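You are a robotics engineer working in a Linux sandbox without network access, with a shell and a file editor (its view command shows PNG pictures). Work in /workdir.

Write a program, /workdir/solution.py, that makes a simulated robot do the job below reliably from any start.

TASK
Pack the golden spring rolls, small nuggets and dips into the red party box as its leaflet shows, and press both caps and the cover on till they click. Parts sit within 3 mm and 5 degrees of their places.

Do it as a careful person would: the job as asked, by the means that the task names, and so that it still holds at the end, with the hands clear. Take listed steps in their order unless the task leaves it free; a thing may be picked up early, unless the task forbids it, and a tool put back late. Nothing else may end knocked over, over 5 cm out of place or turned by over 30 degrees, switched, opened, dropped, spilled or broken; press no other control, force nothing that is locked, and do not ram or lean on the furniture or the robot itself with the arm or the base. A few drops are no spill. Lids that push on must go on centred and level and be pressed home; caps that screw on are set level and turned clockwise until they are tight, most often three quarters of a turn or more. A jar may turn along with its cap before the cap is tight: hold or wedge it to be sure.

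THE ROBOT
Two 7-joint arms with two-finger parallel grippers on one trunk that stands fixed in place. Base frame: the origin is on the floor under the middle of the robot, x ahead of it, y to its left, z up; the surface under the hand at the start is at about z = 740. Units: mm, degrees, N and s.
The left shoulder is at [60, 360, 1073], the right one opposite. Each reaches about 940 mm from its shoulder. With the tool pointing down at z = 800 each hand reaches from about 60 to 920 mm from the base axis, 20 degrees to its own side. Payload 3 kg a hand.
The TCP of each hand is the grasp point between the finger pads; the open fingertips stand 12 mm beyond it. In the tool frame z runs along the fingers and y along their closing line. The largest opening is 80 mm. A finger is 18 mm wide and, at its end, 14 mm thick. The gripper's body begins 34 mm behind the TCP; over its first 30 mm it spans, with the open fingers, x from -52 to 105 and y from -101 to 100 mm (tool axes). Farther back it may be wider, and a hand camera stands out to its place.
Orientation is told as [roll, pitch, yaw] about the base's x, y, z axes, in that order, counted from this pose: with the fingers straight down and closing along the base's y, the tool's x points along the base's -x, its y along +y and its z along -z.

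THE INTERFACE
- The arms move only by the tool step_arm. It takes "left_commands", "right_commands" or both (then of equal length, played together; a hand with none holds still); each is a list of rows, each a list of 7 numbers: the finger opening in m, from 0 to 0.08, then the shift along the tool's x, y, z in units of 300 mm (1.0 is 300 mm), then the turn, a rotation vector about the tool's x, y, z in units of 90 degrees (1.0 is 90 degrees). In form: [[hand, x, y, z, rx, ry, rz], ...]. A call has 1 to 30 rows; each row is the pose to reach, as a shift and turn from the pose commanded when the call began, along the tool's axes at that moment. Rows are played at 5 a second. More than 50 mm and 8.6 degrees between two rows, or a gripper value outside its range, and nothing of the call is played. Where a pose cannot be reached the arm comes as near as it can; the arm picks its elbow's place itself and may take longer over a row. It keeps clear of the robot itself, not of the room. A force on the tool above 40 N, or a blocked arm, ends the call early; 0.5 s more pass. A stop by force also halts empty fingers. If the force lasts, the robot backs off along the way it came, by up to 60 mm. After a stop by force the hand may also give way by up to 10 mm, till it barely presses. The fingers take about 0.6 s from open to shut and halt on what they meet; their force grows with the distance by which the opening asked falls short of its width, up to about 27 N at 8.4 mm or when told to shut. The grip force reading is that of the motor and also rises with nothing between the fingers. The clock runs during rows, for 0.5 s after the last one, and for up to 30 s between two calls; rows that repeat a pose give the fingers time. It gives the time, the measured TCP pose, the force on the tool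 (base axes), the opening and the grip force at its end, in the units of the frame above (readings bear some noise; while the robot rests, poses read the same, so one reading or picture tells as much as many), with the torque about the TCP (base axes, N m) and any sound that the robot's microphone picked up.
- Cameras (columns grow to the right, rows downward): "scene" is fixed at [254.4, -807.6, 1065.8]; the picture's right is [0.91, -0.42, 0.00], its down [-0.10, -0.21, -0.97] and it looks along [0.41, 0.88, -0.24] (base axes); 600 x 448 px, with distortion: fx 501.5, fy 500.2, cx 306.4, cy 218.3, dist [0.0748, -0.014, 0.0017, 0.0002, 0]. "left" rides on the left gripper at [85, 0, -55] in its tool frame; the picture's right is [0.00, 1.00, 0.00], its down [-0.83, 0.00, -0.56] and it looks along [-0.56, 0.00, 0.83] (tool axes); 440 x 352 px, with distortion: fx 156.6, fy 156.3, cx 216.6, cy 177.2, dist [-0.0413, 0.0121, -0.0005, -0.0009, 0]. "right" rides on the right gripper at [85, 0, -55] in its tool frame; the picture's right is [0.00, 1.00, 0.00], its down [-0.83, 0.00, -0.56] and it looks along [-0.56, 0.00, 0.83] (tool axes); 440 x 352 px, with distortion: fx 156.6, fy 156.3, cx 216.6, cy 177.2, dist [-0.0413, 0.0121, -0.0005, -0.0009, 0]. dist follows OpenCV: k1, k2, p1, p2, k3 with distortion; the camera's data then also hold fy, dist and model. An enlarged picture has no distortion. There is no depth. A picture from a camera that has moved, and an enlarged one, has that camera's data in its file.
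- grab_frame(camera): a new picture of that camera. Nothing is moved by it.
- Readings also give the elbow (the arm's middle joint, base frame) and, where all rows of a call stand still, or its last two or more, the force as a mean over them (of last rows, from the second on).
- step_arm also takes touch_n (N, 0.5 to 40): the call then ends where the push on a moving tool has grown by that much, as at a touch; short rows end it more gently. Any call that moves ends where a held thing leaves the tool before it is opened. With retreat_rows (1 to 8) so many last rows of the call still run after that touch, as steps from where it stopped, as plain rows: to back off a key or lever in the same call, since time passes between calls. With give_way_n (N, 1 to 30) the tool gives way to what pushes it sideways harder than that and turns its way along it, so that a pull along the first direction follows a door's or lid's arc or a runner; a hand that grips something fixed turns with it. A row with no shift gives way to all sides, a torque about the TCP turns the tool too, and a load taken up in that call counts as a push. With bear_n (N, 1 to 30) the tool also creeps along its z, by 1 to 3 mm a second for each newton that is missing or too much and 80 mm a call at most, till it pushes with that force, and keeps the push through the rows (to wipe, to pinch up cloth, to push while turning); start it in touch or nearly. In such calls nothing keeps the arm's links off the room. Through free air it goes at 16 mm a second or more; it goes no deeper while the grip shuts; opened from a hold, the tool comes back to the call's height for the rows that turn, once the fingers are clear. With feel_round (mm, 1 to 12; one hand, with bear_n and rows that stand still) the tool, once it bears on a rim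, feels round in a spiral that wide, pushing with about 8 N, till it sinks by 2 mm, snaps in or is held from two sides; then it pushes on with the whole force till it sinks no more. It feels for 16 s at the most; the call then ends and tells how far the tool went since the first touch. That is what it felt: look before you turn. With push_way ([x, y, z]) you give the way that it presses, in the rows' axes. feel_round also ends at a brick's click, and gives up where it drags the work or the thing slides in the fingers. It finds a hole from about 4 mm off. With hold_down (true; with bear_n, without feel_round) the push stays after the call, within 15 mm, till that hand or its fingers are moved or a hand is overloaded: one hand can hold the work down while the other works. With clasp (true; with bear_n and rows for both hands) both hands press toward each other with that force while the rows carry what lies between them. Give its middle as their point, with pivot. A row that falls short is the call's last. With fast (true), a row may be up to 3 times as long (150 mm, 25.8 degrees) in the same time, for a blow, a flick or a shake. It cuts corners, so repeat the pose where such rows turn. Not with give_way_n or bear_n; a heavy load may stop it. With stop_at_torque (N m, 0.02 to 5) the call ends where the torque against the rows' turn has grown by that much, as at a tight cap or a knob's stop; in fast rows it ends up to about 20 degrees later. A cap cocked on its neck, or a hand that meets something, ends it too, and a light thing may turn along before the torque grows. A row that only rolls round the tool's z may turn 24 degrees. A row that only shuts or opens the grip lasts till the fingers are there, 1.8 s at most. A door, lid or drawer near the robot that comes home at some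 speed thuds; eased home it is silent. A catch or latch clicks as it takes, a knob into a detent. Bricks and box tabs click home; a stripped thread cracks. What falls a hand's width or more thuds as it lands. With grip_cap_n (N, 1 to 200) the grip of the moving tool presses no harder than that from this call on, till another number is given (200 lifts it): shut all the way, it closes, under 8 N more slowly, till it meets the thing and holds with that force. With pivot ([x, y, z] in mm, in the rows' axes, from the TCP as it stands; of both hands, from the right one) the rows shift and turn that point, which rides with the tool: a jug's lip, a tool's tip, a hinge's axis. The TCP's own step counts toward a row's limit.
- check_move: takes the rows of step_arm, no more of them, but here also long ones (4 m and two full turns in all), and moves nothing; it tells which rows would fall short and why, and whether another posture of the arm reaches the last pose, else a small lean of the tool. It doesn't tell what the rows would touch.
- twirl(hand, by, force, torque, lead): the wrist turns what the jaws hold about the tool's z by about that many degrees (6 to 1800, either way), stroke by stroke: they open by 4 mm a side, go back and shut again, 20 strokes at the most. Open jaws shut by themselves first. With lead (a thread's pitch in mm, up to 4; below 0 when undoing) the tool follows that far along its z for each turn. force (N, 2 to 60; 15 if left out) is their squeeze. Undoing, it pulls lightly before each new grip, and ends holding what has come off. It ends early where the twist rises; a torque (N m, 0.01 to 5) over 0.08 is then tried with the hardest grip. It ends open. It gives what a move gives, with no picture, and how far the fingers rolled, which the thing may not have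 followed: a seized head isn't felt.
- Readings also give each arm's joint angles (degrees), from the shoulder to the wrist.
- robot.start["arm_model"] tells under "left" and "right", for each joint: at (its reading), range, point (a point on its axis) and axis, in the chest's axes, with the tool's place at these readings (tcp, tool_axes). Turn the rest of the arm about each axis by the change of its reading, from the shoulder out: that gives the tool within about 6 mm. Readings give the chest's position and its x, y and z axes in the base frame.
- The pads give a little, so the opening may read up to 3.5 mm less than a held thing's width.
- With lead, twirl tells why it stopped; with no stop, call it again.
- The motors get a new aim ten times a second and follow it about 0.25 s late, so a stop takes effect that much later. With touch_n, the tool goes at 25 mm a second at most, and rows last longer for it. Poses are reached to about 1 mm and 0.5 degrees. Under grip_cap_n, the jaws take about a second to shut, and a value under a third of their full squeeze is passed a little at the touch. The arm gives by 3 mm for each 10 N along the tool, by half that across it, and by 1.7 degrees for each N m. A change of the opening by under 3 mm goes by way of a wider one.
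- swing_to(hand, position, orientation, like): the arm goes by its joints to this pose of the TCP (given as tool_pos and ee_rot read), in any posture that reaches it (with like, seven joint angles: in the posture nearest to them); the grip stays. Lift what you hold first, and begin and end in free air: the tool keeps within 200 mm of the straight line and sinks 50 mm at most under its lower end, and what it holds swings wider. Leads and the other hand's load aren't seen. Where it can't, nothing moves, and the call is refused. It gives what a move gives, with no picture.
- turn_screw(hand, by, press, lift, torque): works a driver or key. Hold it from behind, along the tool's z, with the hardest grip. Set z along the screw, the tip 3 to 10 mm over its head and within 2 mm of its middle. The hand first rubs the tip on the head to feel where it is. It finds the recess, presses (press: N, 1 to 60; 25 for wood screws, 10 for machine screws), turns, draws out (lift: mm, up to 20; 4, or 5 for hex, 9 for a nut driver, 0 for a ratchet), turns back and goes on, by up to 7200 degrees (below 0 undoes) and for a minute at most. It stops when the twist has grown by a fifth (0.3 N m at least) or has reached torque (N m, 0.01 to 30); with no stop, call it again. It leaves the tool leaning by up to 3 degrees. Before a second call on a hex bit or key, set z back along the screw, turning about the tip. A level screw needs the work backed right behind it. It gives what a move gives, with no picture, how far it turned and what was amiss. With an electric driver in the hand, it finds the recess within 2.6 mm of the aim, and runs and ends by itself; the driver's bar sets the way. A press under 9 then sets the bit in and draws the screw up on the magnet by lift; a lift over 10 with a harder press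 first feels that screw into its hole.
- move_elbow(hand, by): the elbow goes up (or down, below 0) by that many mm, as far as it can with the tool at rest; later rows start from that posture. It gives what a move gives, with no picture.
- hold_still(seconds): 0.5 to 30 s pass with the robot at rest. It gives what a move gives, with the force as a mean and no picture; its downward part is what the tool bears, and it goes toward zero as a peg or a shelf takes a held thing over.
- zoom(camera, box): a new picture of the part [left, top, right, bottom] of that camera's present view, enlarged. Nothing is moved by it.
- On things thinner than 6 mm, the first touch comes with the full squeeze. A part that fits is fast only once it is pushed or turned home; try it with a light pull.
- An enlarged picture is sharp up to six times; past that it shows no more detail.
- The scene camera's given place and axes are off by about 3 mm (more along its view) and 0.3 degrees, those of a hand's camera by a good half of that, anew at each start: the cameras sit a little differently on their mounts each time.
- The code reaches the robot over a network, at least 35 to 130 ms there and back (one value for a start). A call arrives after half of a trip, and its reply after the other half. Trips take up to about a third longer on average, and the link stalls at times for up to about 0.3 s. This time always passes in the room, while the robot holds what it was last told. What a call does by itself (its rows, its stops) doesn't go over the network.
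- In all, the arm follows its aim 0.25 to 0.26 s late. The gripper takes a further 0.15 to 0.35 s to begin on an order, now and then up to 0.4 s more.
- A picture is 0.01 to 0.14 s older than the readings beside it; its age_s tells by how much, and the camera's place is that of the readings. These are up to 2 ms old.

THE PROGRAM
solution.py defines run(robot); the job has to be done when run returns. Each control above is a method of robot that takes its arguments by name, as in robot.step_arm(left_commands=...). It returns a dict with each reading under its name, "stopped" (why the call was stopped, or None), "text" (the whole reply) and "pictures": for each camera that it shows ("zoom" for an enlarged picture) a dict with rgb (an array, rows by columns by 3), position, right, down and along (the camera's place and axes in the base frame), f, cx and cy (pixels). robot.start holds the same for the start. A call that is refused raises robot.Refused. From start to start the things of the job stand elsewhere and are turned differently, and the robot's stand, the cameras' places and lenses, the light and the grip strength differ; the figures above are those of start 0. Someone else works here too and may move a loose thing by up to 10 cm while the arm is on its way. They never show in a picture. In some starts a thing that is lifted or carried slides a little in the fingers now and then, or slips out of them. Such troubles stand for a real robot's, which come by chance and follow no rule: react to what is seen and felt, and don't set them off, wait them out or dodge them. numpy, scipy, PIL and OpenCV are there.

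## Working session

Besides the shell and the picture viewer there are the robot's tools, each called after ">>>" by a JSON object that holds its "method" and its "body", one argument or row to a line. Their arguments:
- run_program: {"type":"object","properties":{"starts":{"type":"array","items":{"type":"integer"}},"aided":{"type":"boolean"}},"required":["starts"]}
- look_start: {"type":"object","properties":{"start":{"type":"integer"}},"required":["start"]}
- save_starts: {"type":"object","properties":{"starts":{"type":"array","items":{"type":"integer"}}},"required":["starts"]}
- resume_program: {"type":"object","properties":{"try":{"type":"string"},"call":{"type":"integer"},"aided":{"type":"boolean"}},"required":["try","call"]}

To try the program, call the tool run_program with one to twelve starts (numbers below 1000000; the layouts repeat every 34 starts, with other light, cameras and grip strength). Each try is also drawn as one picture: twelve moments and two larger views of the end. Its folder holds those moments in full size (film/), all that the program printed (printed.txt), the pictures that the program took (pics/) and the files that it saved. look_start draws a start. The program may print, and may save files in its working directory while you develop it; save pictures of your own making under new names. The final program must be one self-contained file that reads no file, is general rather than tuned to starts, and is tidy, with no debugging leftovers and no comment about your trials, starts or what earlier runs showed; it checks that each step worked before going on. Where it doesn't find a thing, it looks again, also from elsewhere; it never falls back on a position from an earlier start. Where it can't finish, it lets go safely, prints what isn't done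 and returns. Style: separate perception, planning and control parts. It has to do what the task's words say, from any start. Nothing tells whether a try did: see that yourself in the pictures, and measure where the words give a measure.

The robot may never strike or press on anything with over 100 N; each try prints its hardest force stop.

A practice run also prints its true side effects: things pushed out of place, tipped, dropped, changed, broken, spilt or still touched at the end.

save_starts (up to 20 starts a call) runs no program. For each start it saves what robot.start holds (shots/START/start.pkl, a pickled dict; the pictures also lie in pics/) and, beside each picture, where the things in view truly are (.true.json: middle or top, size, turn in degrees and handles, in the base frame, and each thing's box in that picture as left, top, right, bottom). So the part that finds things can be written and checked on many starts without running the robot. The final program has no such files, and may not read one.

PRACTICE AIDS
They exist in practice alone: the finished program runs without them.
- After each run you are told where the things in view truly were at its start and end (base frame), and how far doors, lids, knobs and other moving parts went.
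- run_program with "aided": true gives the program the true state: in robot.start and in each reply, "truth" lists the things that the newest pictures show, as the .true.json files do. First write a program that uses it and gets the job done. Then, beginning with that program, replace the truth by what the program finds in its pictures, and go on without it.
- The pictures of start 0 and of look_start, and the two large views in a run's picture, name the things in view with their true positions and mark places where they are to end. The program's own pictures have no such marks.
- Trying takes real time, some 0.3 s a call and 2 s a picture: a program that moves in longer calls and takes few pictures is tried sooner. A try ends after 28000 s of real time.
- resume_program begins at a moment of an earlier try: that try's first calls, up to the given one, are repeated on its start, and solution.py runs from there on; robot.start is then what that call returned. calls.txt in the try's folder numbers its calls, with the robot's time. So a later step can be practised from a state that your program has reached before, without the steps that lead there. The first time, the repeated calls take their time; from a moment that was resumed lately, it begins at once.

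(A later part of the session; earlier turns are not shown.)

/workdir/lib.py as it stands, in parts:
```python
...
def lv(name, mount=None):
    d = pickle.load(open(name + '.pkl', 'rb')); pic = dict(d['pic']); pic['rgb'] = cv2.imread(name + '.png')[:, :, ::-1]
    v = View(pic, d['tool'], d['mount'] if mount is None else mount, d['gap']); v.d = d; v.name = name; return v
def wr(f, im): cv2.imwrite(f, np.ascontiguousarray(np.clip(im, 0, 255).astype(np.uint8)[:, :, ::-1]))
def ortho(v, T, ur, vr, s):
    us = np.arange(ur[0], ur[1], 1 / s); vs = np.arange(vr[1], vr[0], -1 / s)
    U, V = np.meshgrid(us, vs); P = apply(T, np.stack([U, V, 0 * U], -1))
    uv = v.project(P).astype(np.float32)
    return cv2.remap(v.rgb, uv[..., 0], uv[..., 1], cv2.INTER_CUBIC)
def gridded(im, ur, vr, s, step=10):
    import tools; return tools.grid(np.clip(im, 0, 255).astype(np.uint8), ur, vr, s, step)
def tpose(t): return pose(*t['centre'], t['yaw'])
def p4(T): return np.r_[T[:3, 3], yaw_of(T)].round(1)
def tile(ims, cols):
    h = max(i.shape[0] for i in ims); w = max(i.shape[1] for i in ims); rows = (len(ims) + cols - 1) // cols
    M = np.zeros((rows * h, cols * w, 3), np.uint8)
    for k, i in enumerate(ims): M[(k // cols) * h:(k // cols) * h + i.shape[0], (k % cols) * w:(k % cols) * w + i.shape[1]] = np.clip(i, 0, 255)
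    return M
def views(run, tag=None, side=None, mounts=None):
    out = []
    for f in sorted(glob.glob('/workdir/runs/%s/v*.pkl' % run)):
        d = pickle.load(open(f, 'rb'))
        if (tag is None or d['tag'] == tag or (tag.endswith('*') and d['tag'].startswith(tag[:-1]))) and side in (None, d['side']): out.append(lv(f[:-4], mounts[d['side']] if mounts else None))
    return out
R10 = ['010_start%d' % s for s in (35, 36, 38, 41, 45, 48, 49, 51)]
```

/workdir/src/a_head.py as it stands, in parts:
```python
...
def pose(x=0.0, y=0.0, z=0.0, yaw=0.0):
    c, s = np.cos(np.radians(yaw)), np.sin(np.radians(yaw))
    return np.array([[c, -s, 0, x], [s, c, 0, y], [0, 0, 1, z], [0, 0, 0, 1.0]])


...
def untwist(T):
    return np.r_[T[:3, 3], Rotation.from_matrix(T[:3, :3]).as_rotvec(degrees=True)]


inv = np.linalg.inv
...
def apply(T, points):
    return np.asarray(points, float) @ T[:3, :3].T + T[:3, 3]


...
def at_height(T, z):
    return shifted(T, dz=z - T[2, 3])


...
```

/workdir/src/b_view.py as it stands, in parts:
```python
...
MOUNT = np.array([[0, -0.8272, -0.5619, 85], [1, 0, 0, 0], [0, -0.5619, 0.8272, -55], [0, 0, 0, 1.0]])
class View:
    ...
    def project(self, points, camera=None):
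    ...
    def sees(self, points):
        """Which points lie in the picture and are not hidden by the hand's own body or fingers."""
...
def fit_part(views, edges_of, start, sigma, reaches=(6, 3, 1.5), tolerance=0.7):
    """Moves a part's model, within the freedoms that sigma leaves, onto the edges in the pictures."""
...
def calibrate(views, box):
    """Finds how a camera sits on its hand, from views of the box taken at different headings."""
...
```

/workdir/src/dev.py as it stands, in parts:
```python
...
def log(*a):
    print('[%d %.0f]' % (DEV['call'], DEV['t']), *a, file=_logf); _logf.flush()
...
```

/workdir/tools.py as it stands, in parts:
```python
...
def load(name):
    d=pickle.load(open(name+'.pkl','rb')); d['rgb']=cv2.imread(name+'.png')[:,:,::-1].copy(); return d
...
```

View /workdir/viz/m.png

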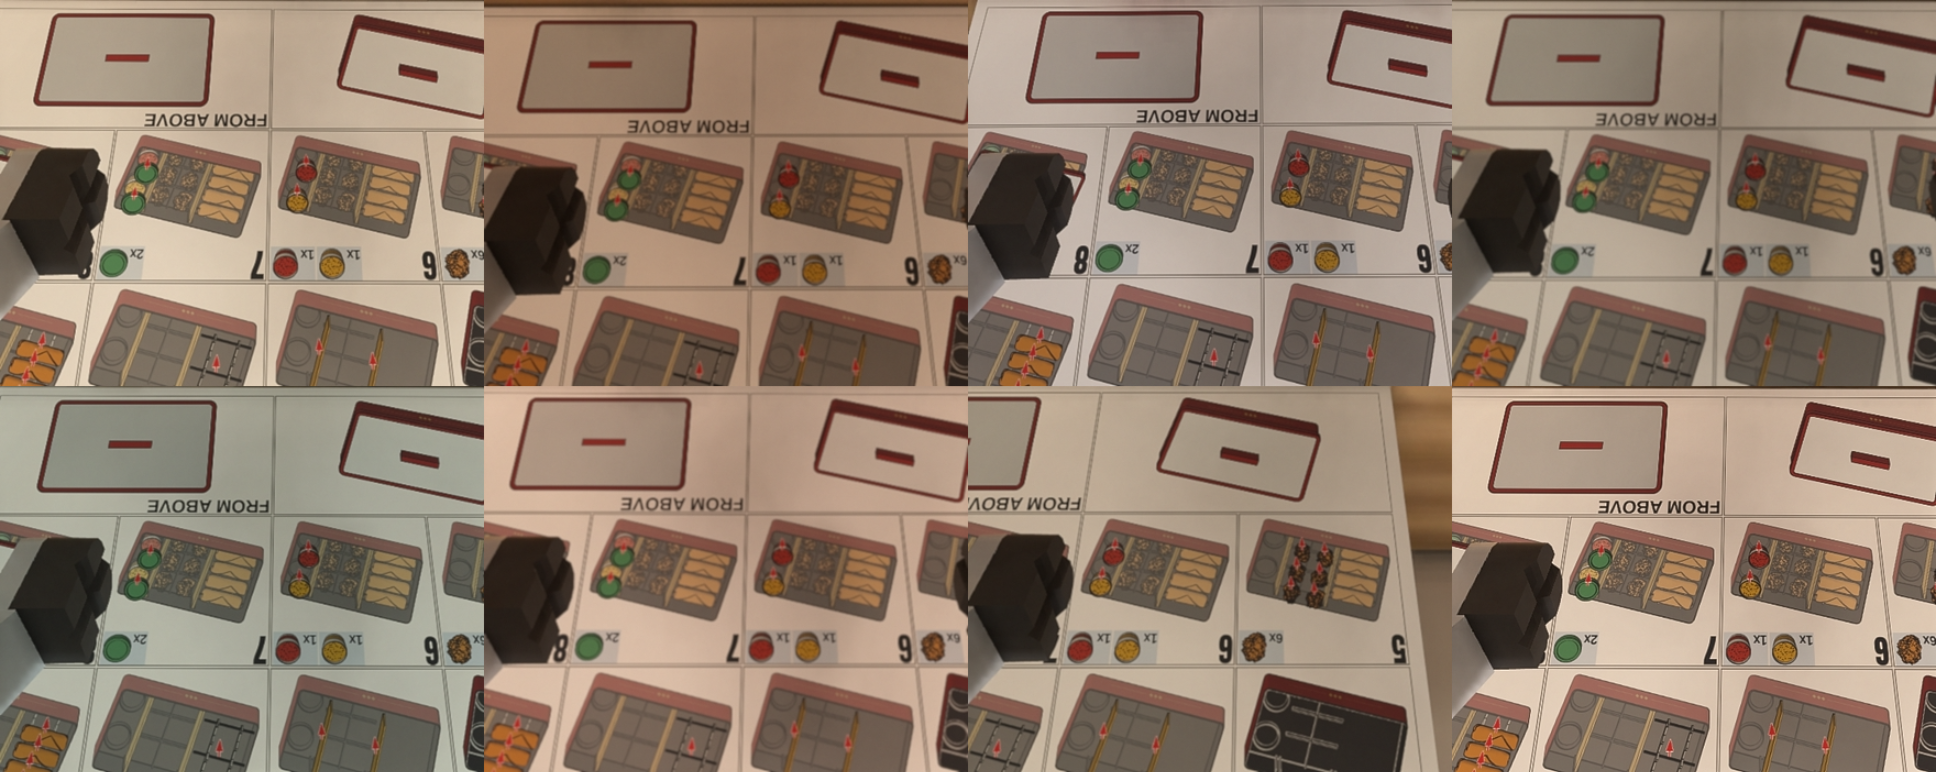

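View /workdir/viz/m2.png

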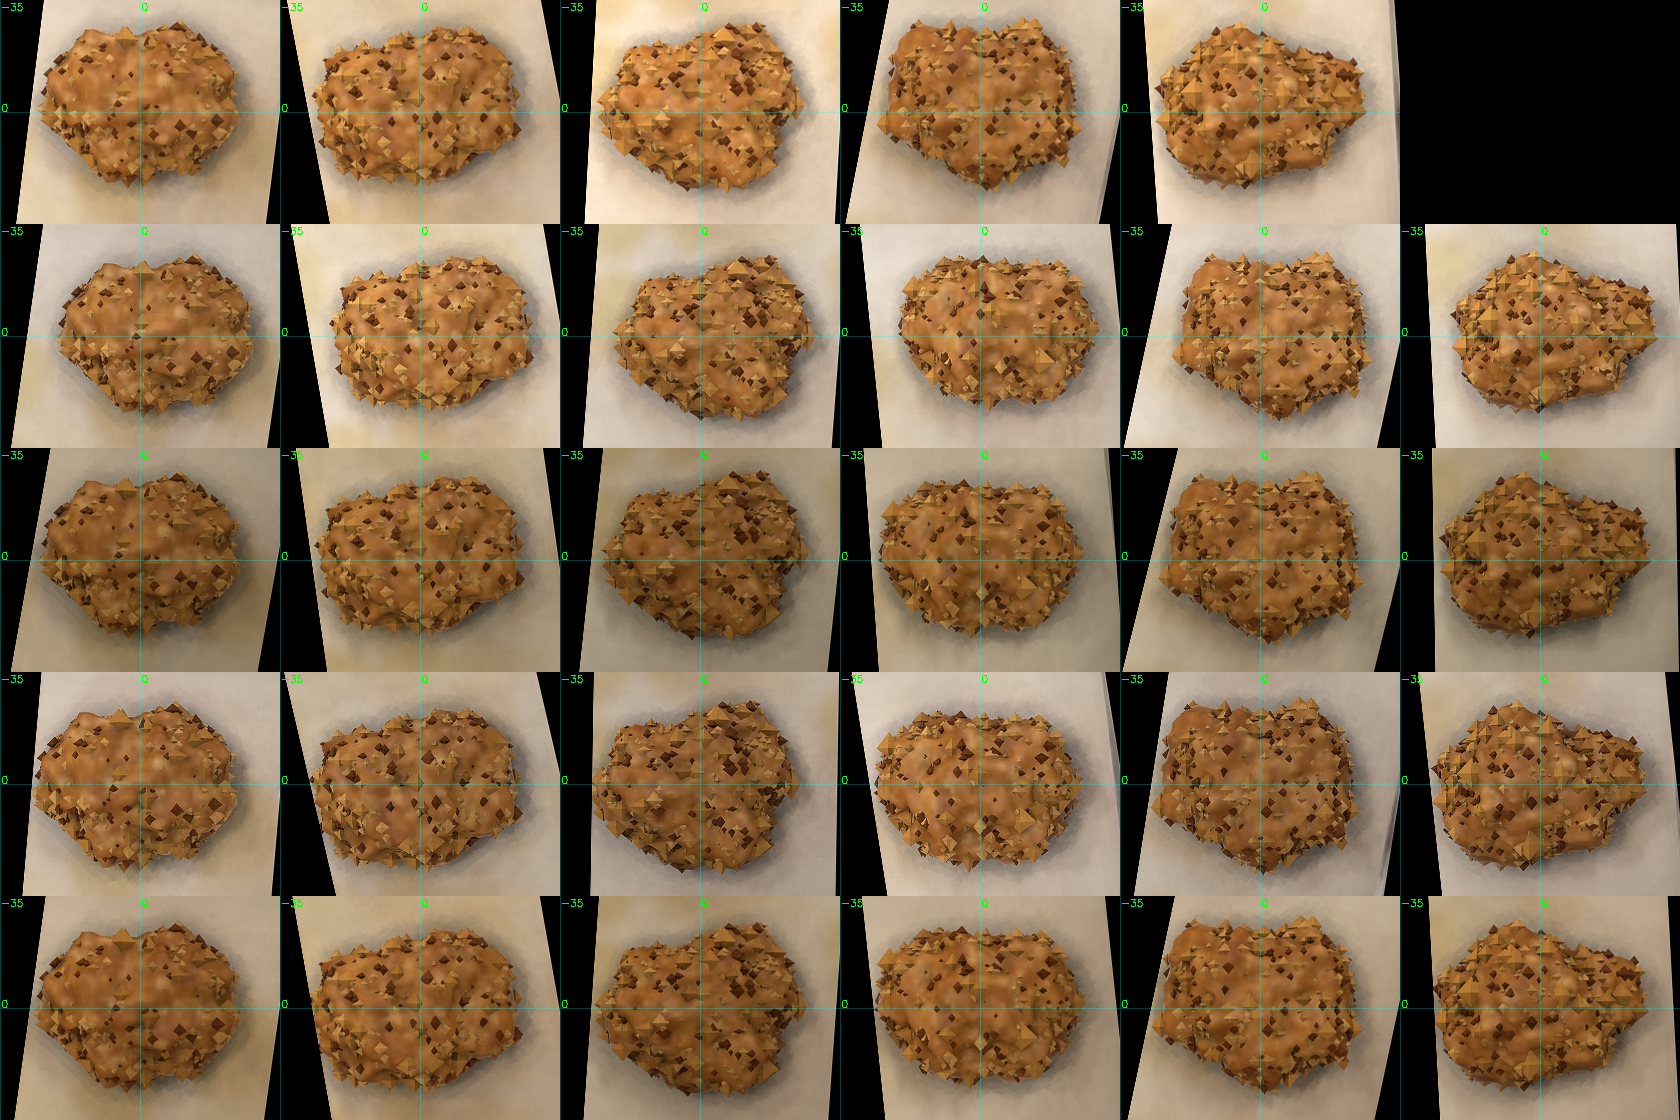

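```bash
cd /workdir; cat > t2.py <<'E'
from lib import *
M={}
for r in R10:
    M[r]={}
    for side in ('left','right'):
        vs=views(r,'cal',side)
        t=[t for t in vs[0].d['truth'] if 'box' in t['name']][0]; b=at_height(tpose(t),740)
        m,f=calibrate(vs,b); M[r][side]=m
        per=[untwist(inv(f.pose)@fit_part([v],box_edges,f.pose,[10,10,0,0,0,5]).pose)[[0,1,5]] for v in vs]
        print(r,side,untwist(inv(MOUNT)@m),p4(f.pose),p4(b),round(f.support,2),np.abs(per).max(0))
pickle.dump(M,open('mounts.pkl','wb'))
E
python3 t2.py; python3 - <<'E'
from lib import *
M=pickle.load(open('mounts.pkl','rb'))
ims=[]
for r in (R10[0],R10[1],R10[4]):
    a=views(r,'survey','left',M[r]); b=views(r,'survey','right',M[r])
    ims+=[v.rgb for v in (a[0],a[1],a[2],a[3],a[5],b[0],b[1],b[3])]
wr('viz/m.png',tile(ims,4)[:1760])
E
```

```text
010_start35 left [-0.85  0.78 -0.35  0.08  0.01 -0.16] [607.9 131.  739.8 -88.6] [608. 131. 740. -89.] 0.9 [0.83 0.28 0.09]
010_start35 right [-0.45  0.74  0.25 -0.04 -0.16  0.18] [608.  131.  739.9 -88.8] [608. 131. 740. -89.] 0.89 [0.76 0.26 0.1 ]
010_start36 left [ 0.14 -1.99  0.51  0.1   0.09 -0.08] [562.4 118.9 739.8 -87.6] [562. 119. 740. -88.] 0.89 [0.49 0.24 0.16]
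010_start36 right [ 1.43  0.45  1.65 -0.15  0.21 -0.01] [562.3 118.6 739.8 -87.5] [562. 119. 740. -88.] 0.91 [0.44 0.29 0.11]
010_start38 left [ 0.47 -0.22  0.21 -0.18  0.02  0.09] [617.8  98.5 739.8 -89.1] [618.  98. 740. -89.] 0.91 [0.41 0.26 0.14]
010_start38 right [ 1.75 -1.2  -4.51 -0.2  -0.28  0.15] [618.1  98.6 739.9 -89.3] [618.  98. 740. -89.] 0.95 [0.18 0.31 0.11]
010_start41 left [ 0.81  0.84 -2.05  0.   -0.11  0.13] [568.4 115.3 739.9 -74.6] [568. 115. 740. -74.] 0.9 [0.29 0.23 0.09]
010_start41 right [-0.71 -2.71 -1.52 -0.09  0.09  0.07] [568.4 115.4 739.9 -74.5] [568. 115. 740. -74.] 0.91 [0.51 0.45 0.07]
010_start45 left [-1.91  0.08 -0.49 -0.2   0.06  0.2 ] [553.1 116.6 740.1 -90.8] [553. 116. 740. -91.] 0.91 [0.5  0.17 0.06]
010_start45 right [-1.    0.38 -0.32  0.01 -0.1   0.06] [553.2 116.5 739.9 -90.6] [553. 116. 740. -91.] 0.91 [0.57 0.11 0.05]
010_start48 left [ 2.13  0.56 -0.03 -0.19  0.32 -0.23] [567.5  88.8 739.7 -83. ] [568.  89. 740. -83.] 0.93 [0.35 0.23 0.07]
010_start48 right [ 1.46  0.36  3.12 -0.06 -0.17  0.02] [567.9  89.1 740.1 -83.3] [568.  89. 740. -83.] 0.96 [0.34 0.21 0.05]
010_start49 left [ 0.23  1.19  0.29 -0.15  0.03 -0.16] [569.8  22.1 739.9 -89.8] [570.  22. 740. -90.] 0.94 [0.32 0.31 0.07]
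010_start49 right [ 1.73 -0.17  1.73  0.15  0.06 -0.14] [569.9  22.1 739.9 -89.7] [570.  22. 740. -90.] 0.97 [0.26 0.21 0.09]
010_start51 left [-0.95  0.22  0.62 -0.04 -0.02  0.1 ] [ 573.5   98.6  740.  -104.6] [ 573.   99.  740. -105.] 0.95 [0.3  0.15 0.06]
010_start51 right [-0.27 -0.64  4.02  0.06  0.04 -0.09] [ 573.8   98.6  739.9 -104.4] [ 573.   99.  740. -105.] 0.97 [0.36 0.07 0.02]
```

View /workdir/viz/m.png

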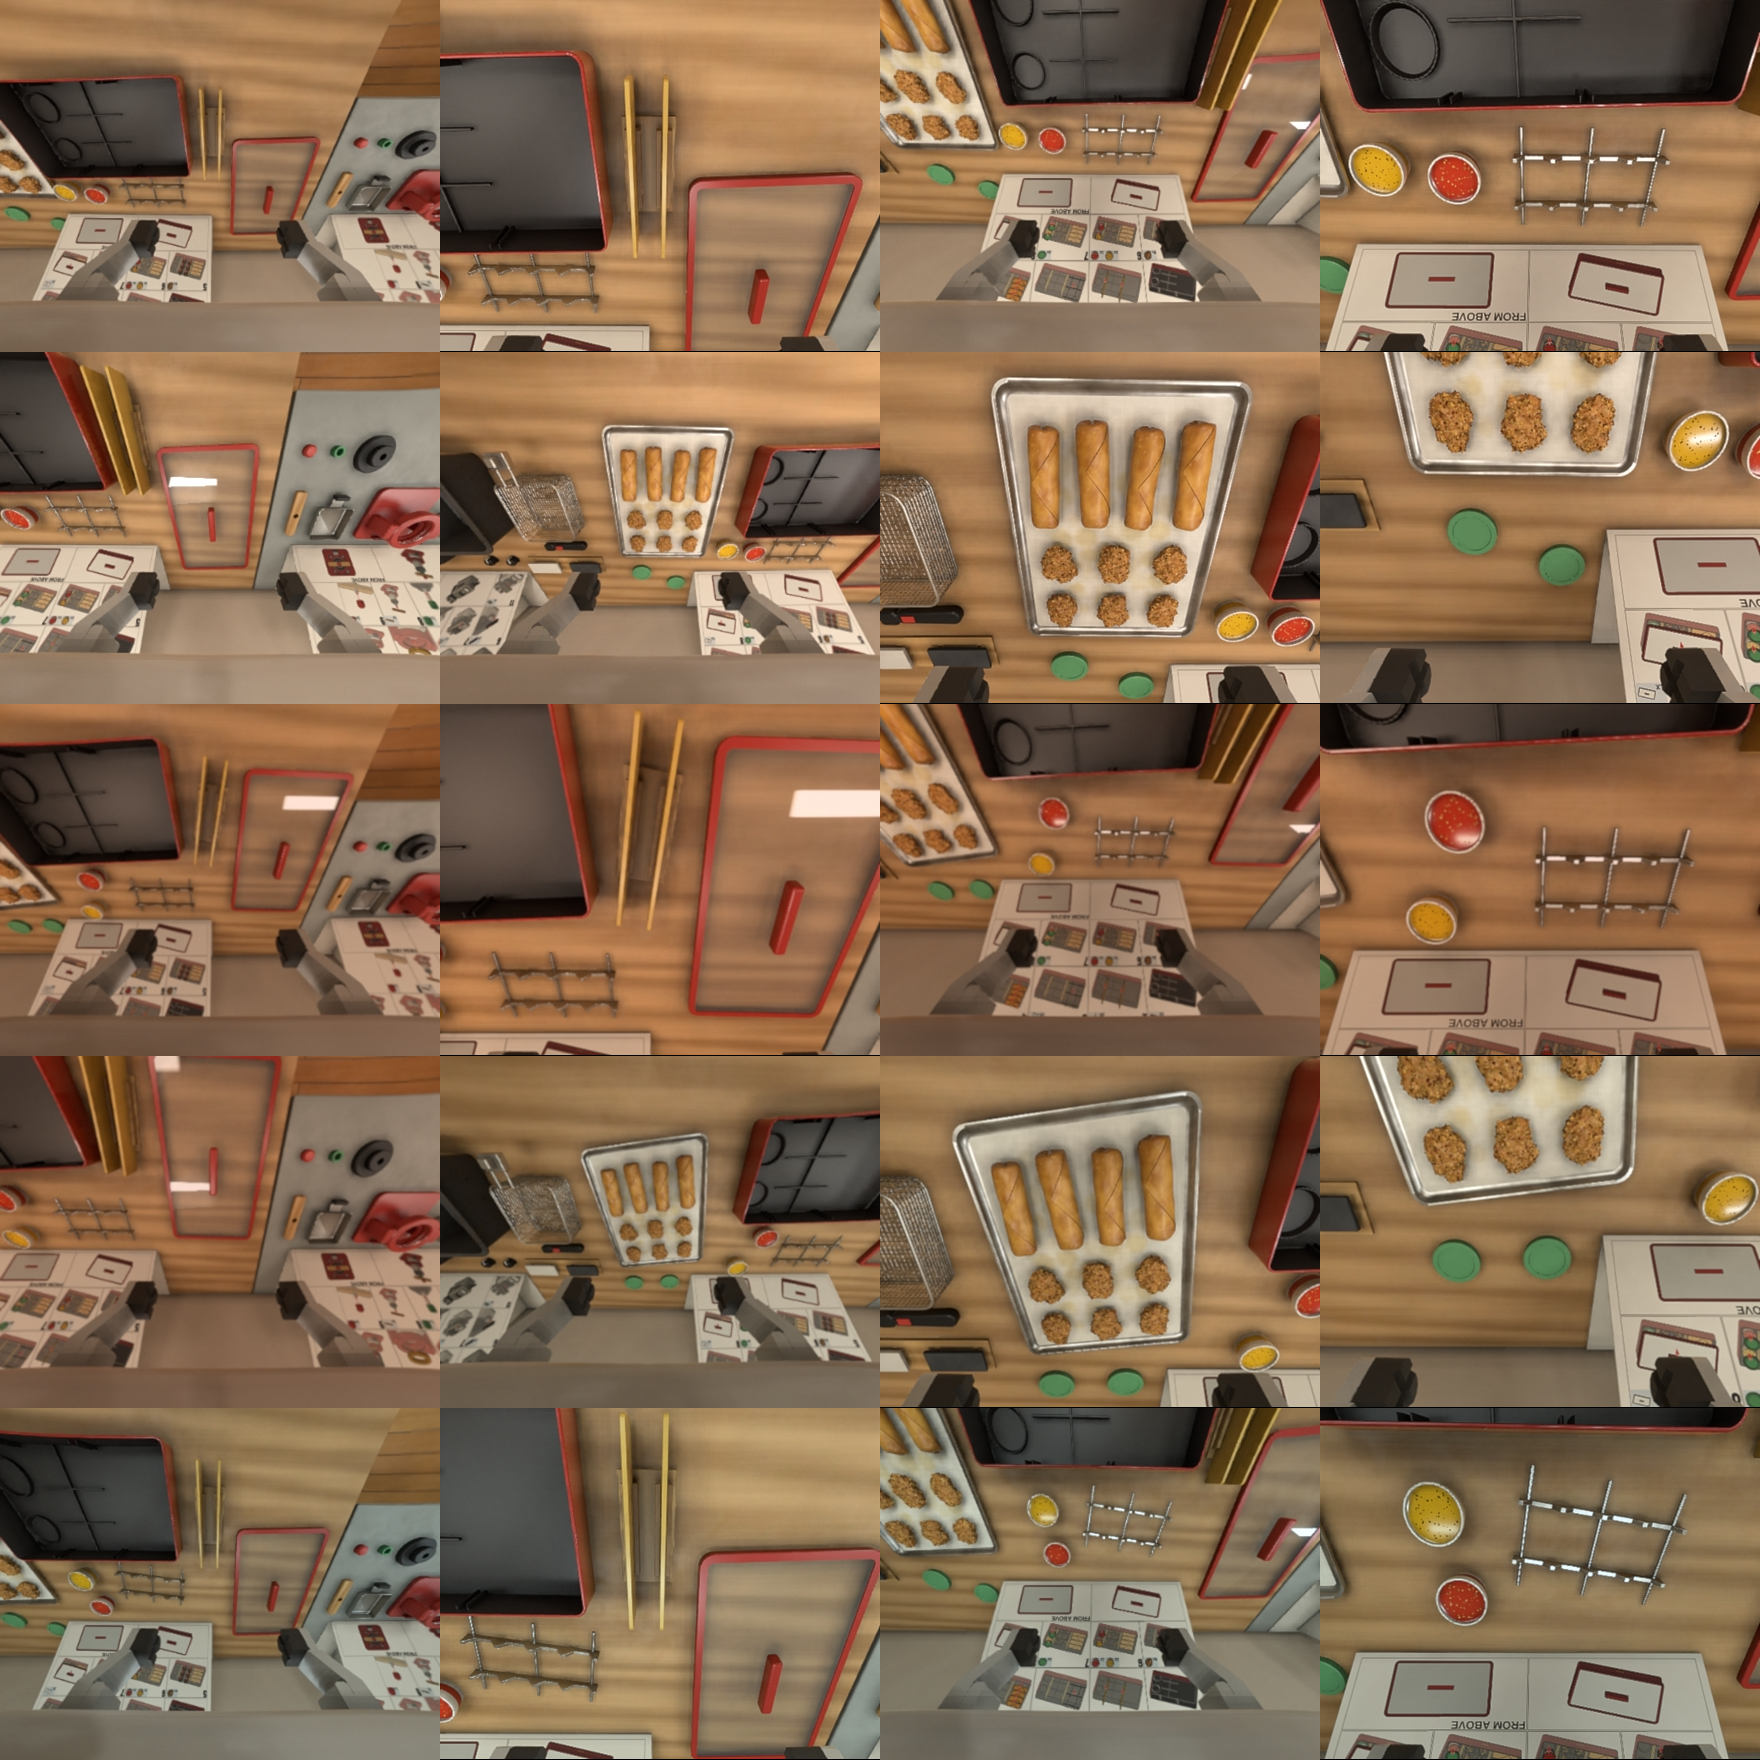

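```bash
cd /workdir; cat >> lib.py <<'E'
def near_truth(v, name, p=None):
    c = [t for t in v.d['truth'] if name in t['name']]
    if p is None:
        ray = v.camera[:3, :3] @ np.r_[(np.array(v.rgb.shape[1::-1]) / 2 - v.centre) / v.f, 1]; p = v.eye + ray * (755 - v.eye[2]) / ray[2]
    return min(c, key=lambda t: np.hypot(*(np.array(t['centre']) - p)[:2])) if c else None
MM = pickle.load(open('/workdir/mounts.pkl', 'rb'))
E
python3 - <<'E'
from lib import *
ims=[]
for r in (R10[0],R10[4]):
    for v in views(r,'roll',None,MM[r]):
        ims.append(gridded(ortho(v,tpose(near_truth(v,'spring')),(-56,56),(-21,21),4),(-56,56),(-21,21),4,10))
a=tile(ims,4)
vs=[lv('runs/008_start0/v%03d'%n) for n in (30,32,33,40,58,60,61,74)]
b=tile([v.rgb for v in vs],4)
ims=[]
for r in (R10[0],R10[1],R10[4],R10[6]):
    ims+=[views(r,'divider')[0].rgb,views(r,'rack')[0].rgb]
c=tile(ims,4)
wr('viz/m.png',np.vstack([a[:,:1760],b,c]))
E
```

```text
(no output)
```

View /workdir/viz/m.png

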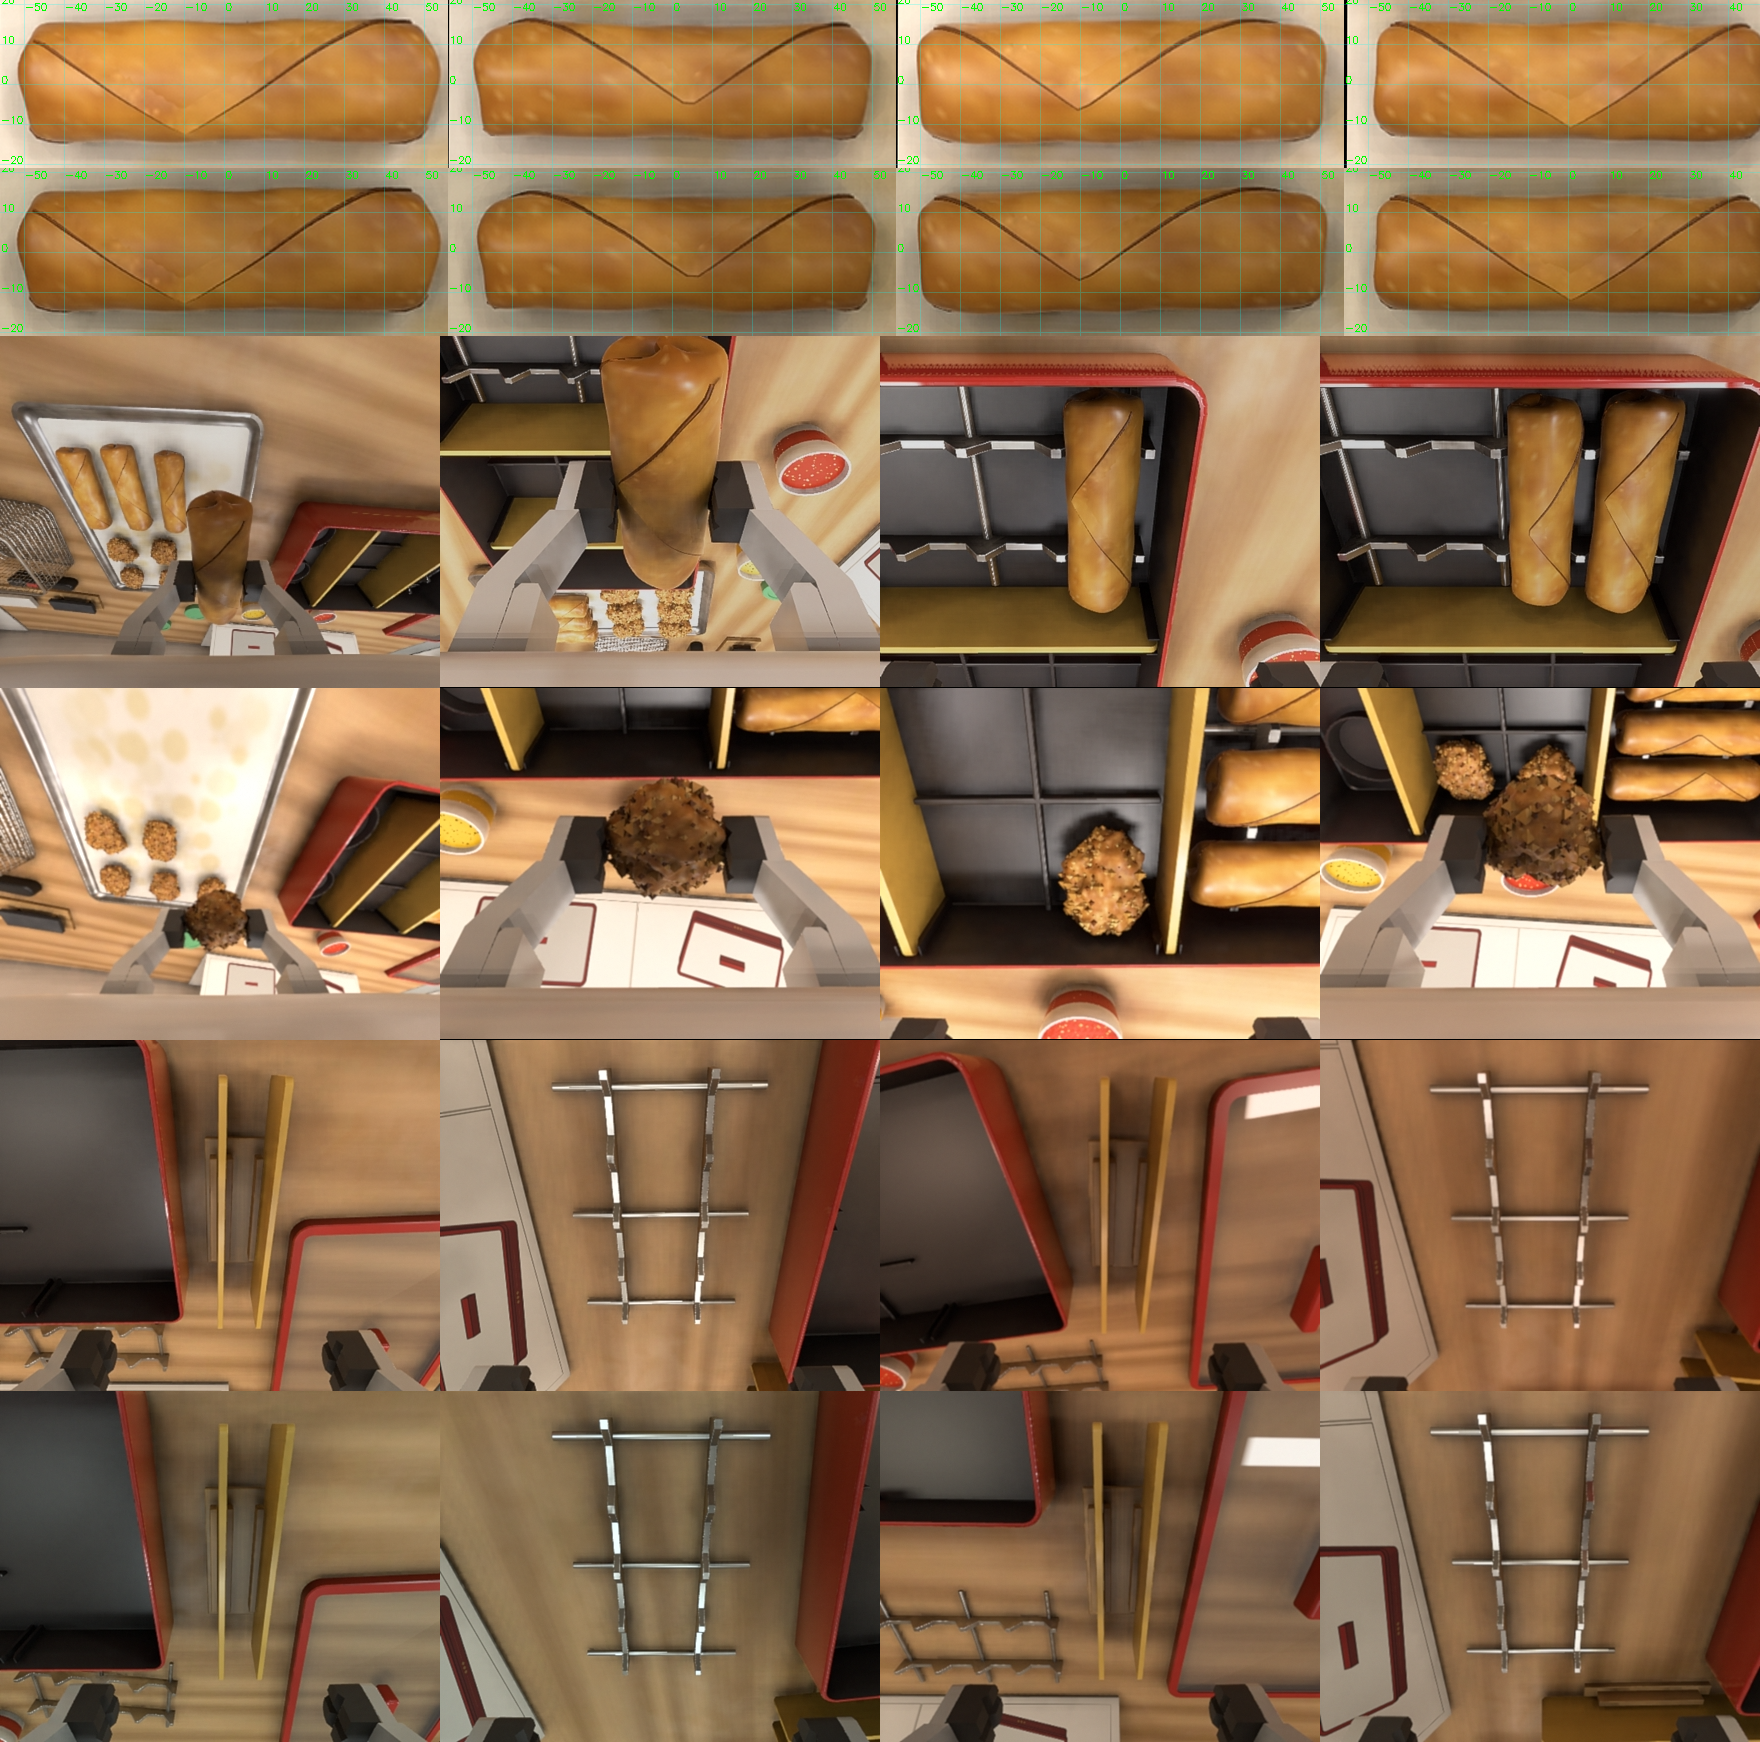

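```bash
cd /workdir; cat > t3.py <<'E'
from lib import *
def samp(v,P):
    P=P[v.sees(P)]; uv=v.project(P)
    return np.stack([map_coordinates(v.rgb[...,k],[uv[:,1],uv[:,0]],order=1) for k in range(3)],1)
def lc(c): c=np.log(c+8); return np.stack([c[...,0]-c[...,1],c[...,1]-c[...,2]],-1)
rng=np.random.default_rng(0); out={}
def rect(T,a,b,z,n=300): return apply(T,np.c_[rng.uniform(-a,a,n),rng.uniform(-b,b,n),np.full(n,z)])
for r in R10:
    W={}
    for side in ('left','right'):
        v=views(r,'cal',side,MM[r])[0]; box=at_height(tpose(near_truth(v,'box')),740)
        c=samp(v,np.r_[rect(box@pose(0,-150),150,30,0)]); W[side]=np.median(lc(c),0)
        print(r,side,np.median(c,0),W[side],len(c))
    def add(n,v,P):
        c=samp(v,P)
        if len(c)>10: out.setdefault(n,[]).append(np.percentile(lc(c)-W[v.d['side']],[10,50,90],axis=0).T.ravel())
    for v in views(r,'survey',None,MM[r])+views(r,'divider',None,MM[r])+views(r,'roll',None,MM[r])+views(r,'rack',None,MM[r]):
        for t in v.d['truth']:
            T=tpose(t); n=t['name']
            if 'divider' in n: add('divider top '+v.d['tag'],v,rect(T,.5,78,22)); add('stand',v,rect(T@pose(5,0),1,35,-8))
            if 'spring' in n: add('roll '+v.d['tag'],v,rect(T,44,11,9)); add('paper',v,rect(T@pose(-62,0),3,11,-11))
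            if 'nugget' in n: add('nugget',v,rect(T,15,11,9))
            if 'dip cup' in n and 'cap' not in n: add(n,v,rect(T,12,12,10))
            if 'box' in n: add('black',v,rect(T,140,75,-20)); add('rim',v,rect(T@pose(0,86.5),140,.1,26))
            if 'rack' in n: add('rod '+v.d['tag'],v,rect(T,50,.3,-3)); add('wood in rack',v,rect(T@pose(0,35),10,20,-9))
for n,a in out.items():
    a=np.array(a); print('%-22s'%n,'u',a[:,0].min().round(2),np.percentile(a[:,1],[0,50,100]),a[:,2].max().round(2),'  v',a[:,3].min().round(2),np.percentile(a[:,4],[0,50,100]),a[:,5].max().round(2),len(a))
E
python3 t3.py
```

```text
010_start35 left [165.57 125.85  85.26] [0.27 0.36] 300
010_start35 right [198.03 148.35 101.82] [0.28 0.36] 300
010_start36 left [163.03 110.64  68.85] [0.37 0.43] 300
010_start36 right [153.9  120.13  81.63] [0.24 0.36] 300
010_start38 left [150.19 113.04  81.25] [0.27 0.31] 300
010_start38 right [180.29 137.37  97.81] [0.26 0.32] 300
010_start41 left [172.59 131.11  92.12] [0.26 0.34] 300
010_start41 right [168.83 129.94  89.42] [0.25 0.35] 300
010_start45 left [151.15 126.36  88.6 ] [0.17 0.34] 300
010_start45 right [177.59 131.97  84.73] [0.29 0.41] 300
010_start48 left [182.44 129.62  89.51] [0.32 0.35] 300
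010_start48 right [188.18 142.62 101.25] [0.27 0.32] 300
010_start49 left [160.39 120.45  80.66] [0.27 0.37] 300
010_start49 right [170.86 132.01  93.01] [0.25 0.33] 300
010_start51 left [194.   143.15  98.18] [0.29 0.36] 300
010_start51 right [167.72 122.35  78.87] [0.3  0.42] 300
black                  u -0.23 [-0.22 -0.19  0.68] 0.84   v -0.34 [-0.32 -0.29  0.14] 0.33 75
rim                    u -0.15 [-0.04  0.35  0.79] 0.81   v -0.32 [-0.3  -0.14 -0.06] -0.02 78
divider top survey     u -0.18 [-0.12 -0.04  0.04] 0.07   v -0.11 [0.02 0.12 0.55] 0.7 73
stand                  u -0.14 [-0.09  0.02  0.55] 0.58   v -0.27 [-0.24  0.09  0.9 ] 1.03 100
rod survey             u -0.23 [-0.2  -0.07 -0.02] 0.07   v -0.32 [-0.29 -0.11 -0.04] 0.05 57
wood in rack           u -0.05 [-0.02 -0.    0.02] 0.03   v -0.08 [-0.06  0.01  0.04] 0.06 73
nugget                 u -0.08 [0.08 0.11 0.13] 0.22   v -0.12 [0.17 0.24 0.29] 0.49 227
chili dip cup          u -0.08 [0.43 0.79 0.87] 0.9   v -0.34 [-0.2   0.11  0.18] 0.26 64
mustard dip cup        u -0.27 [-0.07  0.01  0.03] 0.04   v -0.29 [0.13 1.01 1.14] 1.27 56
roll survey            u -0.02 [0.07 0.09 0.12] 0.17   v -0.0 [0.15 0.28 0.36] 0.54 90
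paper                  u -0.24 [-0.23 -0.2  -0.18] -0.17   v -0.28 [-0.27 -0.24 -0.23] -0.22 103
divider top divider    u -0.12 [-0.04 -0.02 -0.01] -0.0   v -0.08 [0.16 0.25 0.3 ] 0.35 16
rod divider            u -0.12 [-0.06 -0.04  0.03] 0.62   v -0.23 [-0.23 -0.08 -0.02] 0.07 8
roll roll              u 0.03 [0.08 0.1  0.12] 0.17   v 0.08 [0.27 0.32 0.37] 0.56 80
rod rack               u -0.25 [-0.21 -0.21 -0.19] -0.11   v -0.34 [-0.29 -0.28 -0.27] -0.17 8
```

```bash
cd /workdir; cat > t4.py <<'E'
from lib import *
def lc(c): c=np.log(c+8); return c[...,0]-c[...,1],c[...,1]-c[...,2]
ims=[]
W={'left':None,'right':None}
for side,n in (('right',1),('left',4)):
    v=lv('runs/008_start0/v%03d'%n); u,w=lc(v.rgb[:220]); m=(u>.1)&(w>.2); W[side]=np.median(u[m]),np.median(w[m])
print(W)
for n in (11,18,32,39,46,40,60,67,74,88,61,96,102,103,12,26):
    v=lv('runs/008_start0/v%03d'%n); u,w=lc(cv2.GaussianBlur(v.rgb,(0,0),1)); u-=W[v.d['side']][0]; w-=W[v.d['side']][1]
    ims+=[v.rgb,np.stack([128+u*500,128+w*200,128+0*u],-1)]
wr('viz/m.png',cv2.resize(tile(ims,6),None,fx=.7,fy=.7,interpolation=cv2.INTER_AREA))
E
python3 t4.py
```

```text
{'left': (np.float32(0.25616884), np.float32(0.33436918)), 'right': (np.float32(0.28768206), np.float32(0.35937405))}
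```

View /workdir/viz/m.png

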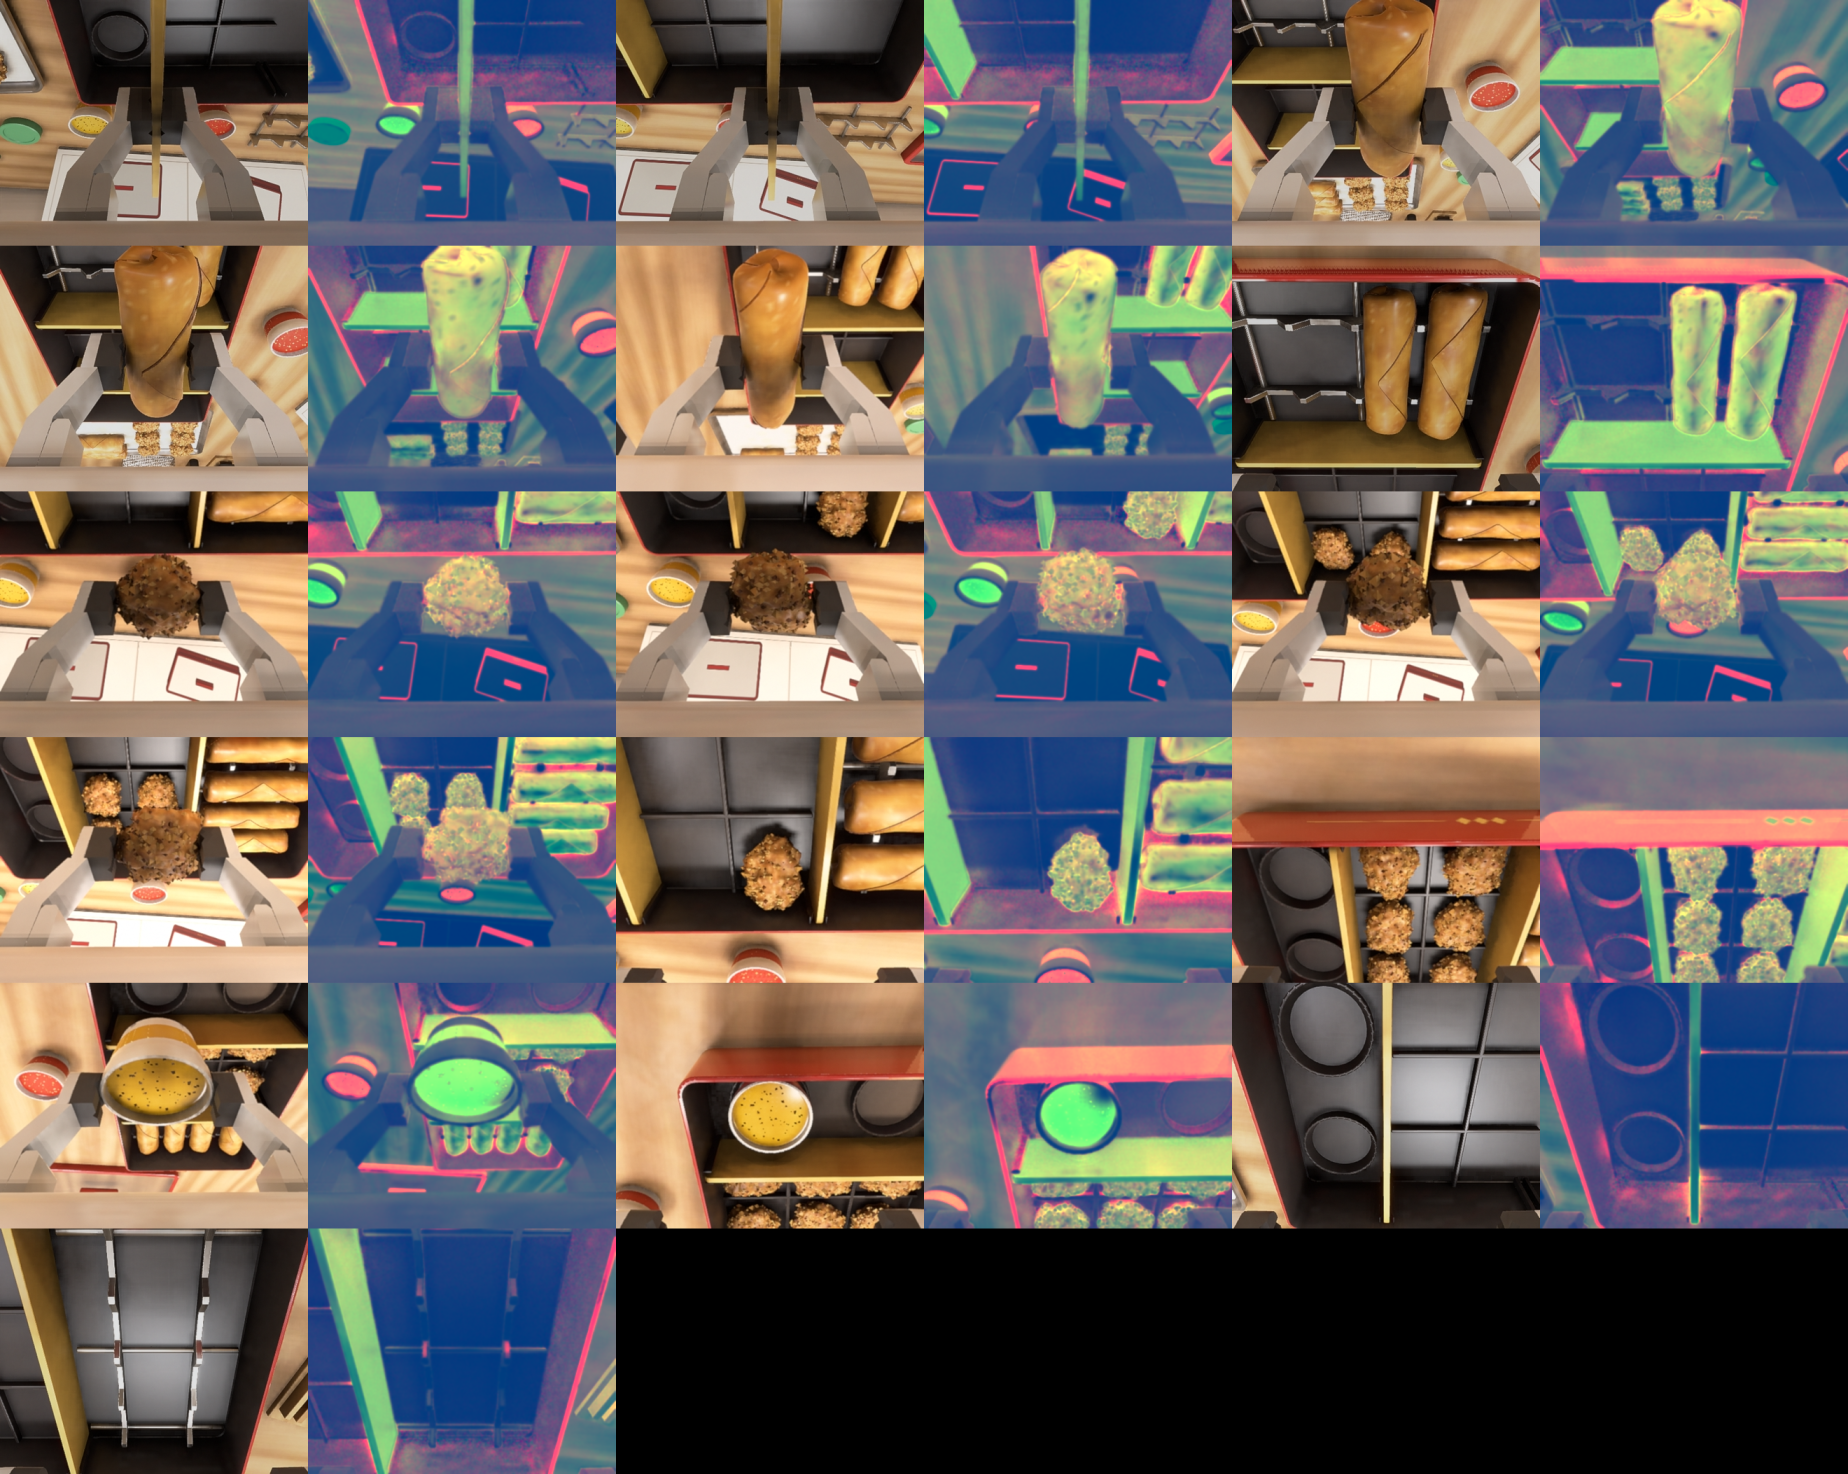

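```bash
cd /workdir; cat > t5.py <<'E'
from lib import *
# comparametric: whole vs zoom at same pose
for a,b in ((59,60),(62,61),(13,12),(41,40),(56,57),(112,113),(104,103)):
    A,B=lv('runs/008_start0/v%03d'%a),lv('runs/008_start0/v%03d'%b)
    U,V=np.meshgrid(np.arange(440),np.arange(352)); ray=np.stack([(U-B.centre[0])/B.f[0],(V-B.centre[1])/B.f[1],U*0+1],-1)
    uv=A.project(B.eye+100*ray@B.camera[:3,:3].T).astype(np.float32)
    a_=cv2.GaussianBlur(cv2.remap(A.rgb,uv[...,0],uv[...,1],1),(0,0),4); b_=cv2.GaussianBlur(B.rgb,(0,0),4)
    flat=np.abs(cv2.Laplacian(cv2.GaussianBlur(b_[...,1],(0,0),3),5))<.05
    print(a,b,[ (k,int(np.median(b_[flat][abs(a_[flat]-k)<3]))) for k in (20,40,70,100,130,160,190,210,230,245) if (abs(a_[flat]-k)<3).sum()>30])
E
python3 t5.py; python3 - <<'E'
import pickle
d=pickle.load(open('/workdir/runs/008_start0/v060.pkl','rb')); print(d['pic'])
E
```

```text
{'position': array([529.6,  97.5, 916.4]), 'right': array([-1.394e-01,  9.903e-01, -7.000e-04]), 'down': array([0.8201, 0.1158, 0.5603]), 'along': array([ 0.5549,  0.0774, -0.8283]), 'f': 300.4, 'cx': 226.4, 'cy': 43.3, 'age_s': 0.078}Traceback (most recent call last):
  File "/workdir/t5.py", line 9, in <module>
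    print(a,b,[ (k,int(np.median(b_[flat][abs(a_[flat]-k)<3]))) for k in (20,40,70,100,130,160,190,210,230,245) if (abs(a_[flat]-k)<3).sum()>30])
                                                                                                                        ~~^^^^^^
IndexError: boolean index did not match indexed array along axis 0; size of axis is 352 but size of corresponding boolean axis is 351
```

```bash
cd /workdir; sed -i 's/np.meshgrid(np.arange(440),np.arange(352))/np.meshgrid(np.arange(B.rgb.shape[1]),np.arange(B.rgb.shape[0]))/' t5.py; python3 t5.py
```

```text
59 60 [(20, 22), (40, 42), (70, 74), (100, 107), (130, 132), (160, 161), (190, 199), (210, 223), (230, 244), (245, 254)]
62 61 [(20, 31), (40, 61), (70, 99), (100, 138), (130, 180), (160, 216), (190, 242), (210, 254)]
13 12 [(20, 34), (40, 65), (70, 108), (100, 149), (130, 189), (160, 222)]
41 40 [(20, 25), (40, 48), (70, 83), (100, 116), (130, 149), (160, 180), (190, 197)]
56 57 [(20, 21), (40, 39), (70, 70), (100, 101), (130, 131), (160, 162), (190, 193), (210, 213), (230, 235), (245, 251)]
112 113 [(40, 48), (70, 86), (100, 121), (130, 157), (160, 192), (190, 224), (210, 238), (230, 253)]
104 103 [(20, 26), (40, 53), (70, 90), (100, 125), (130, 163), (160, 196), (190, 226), (210, 240)]
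```

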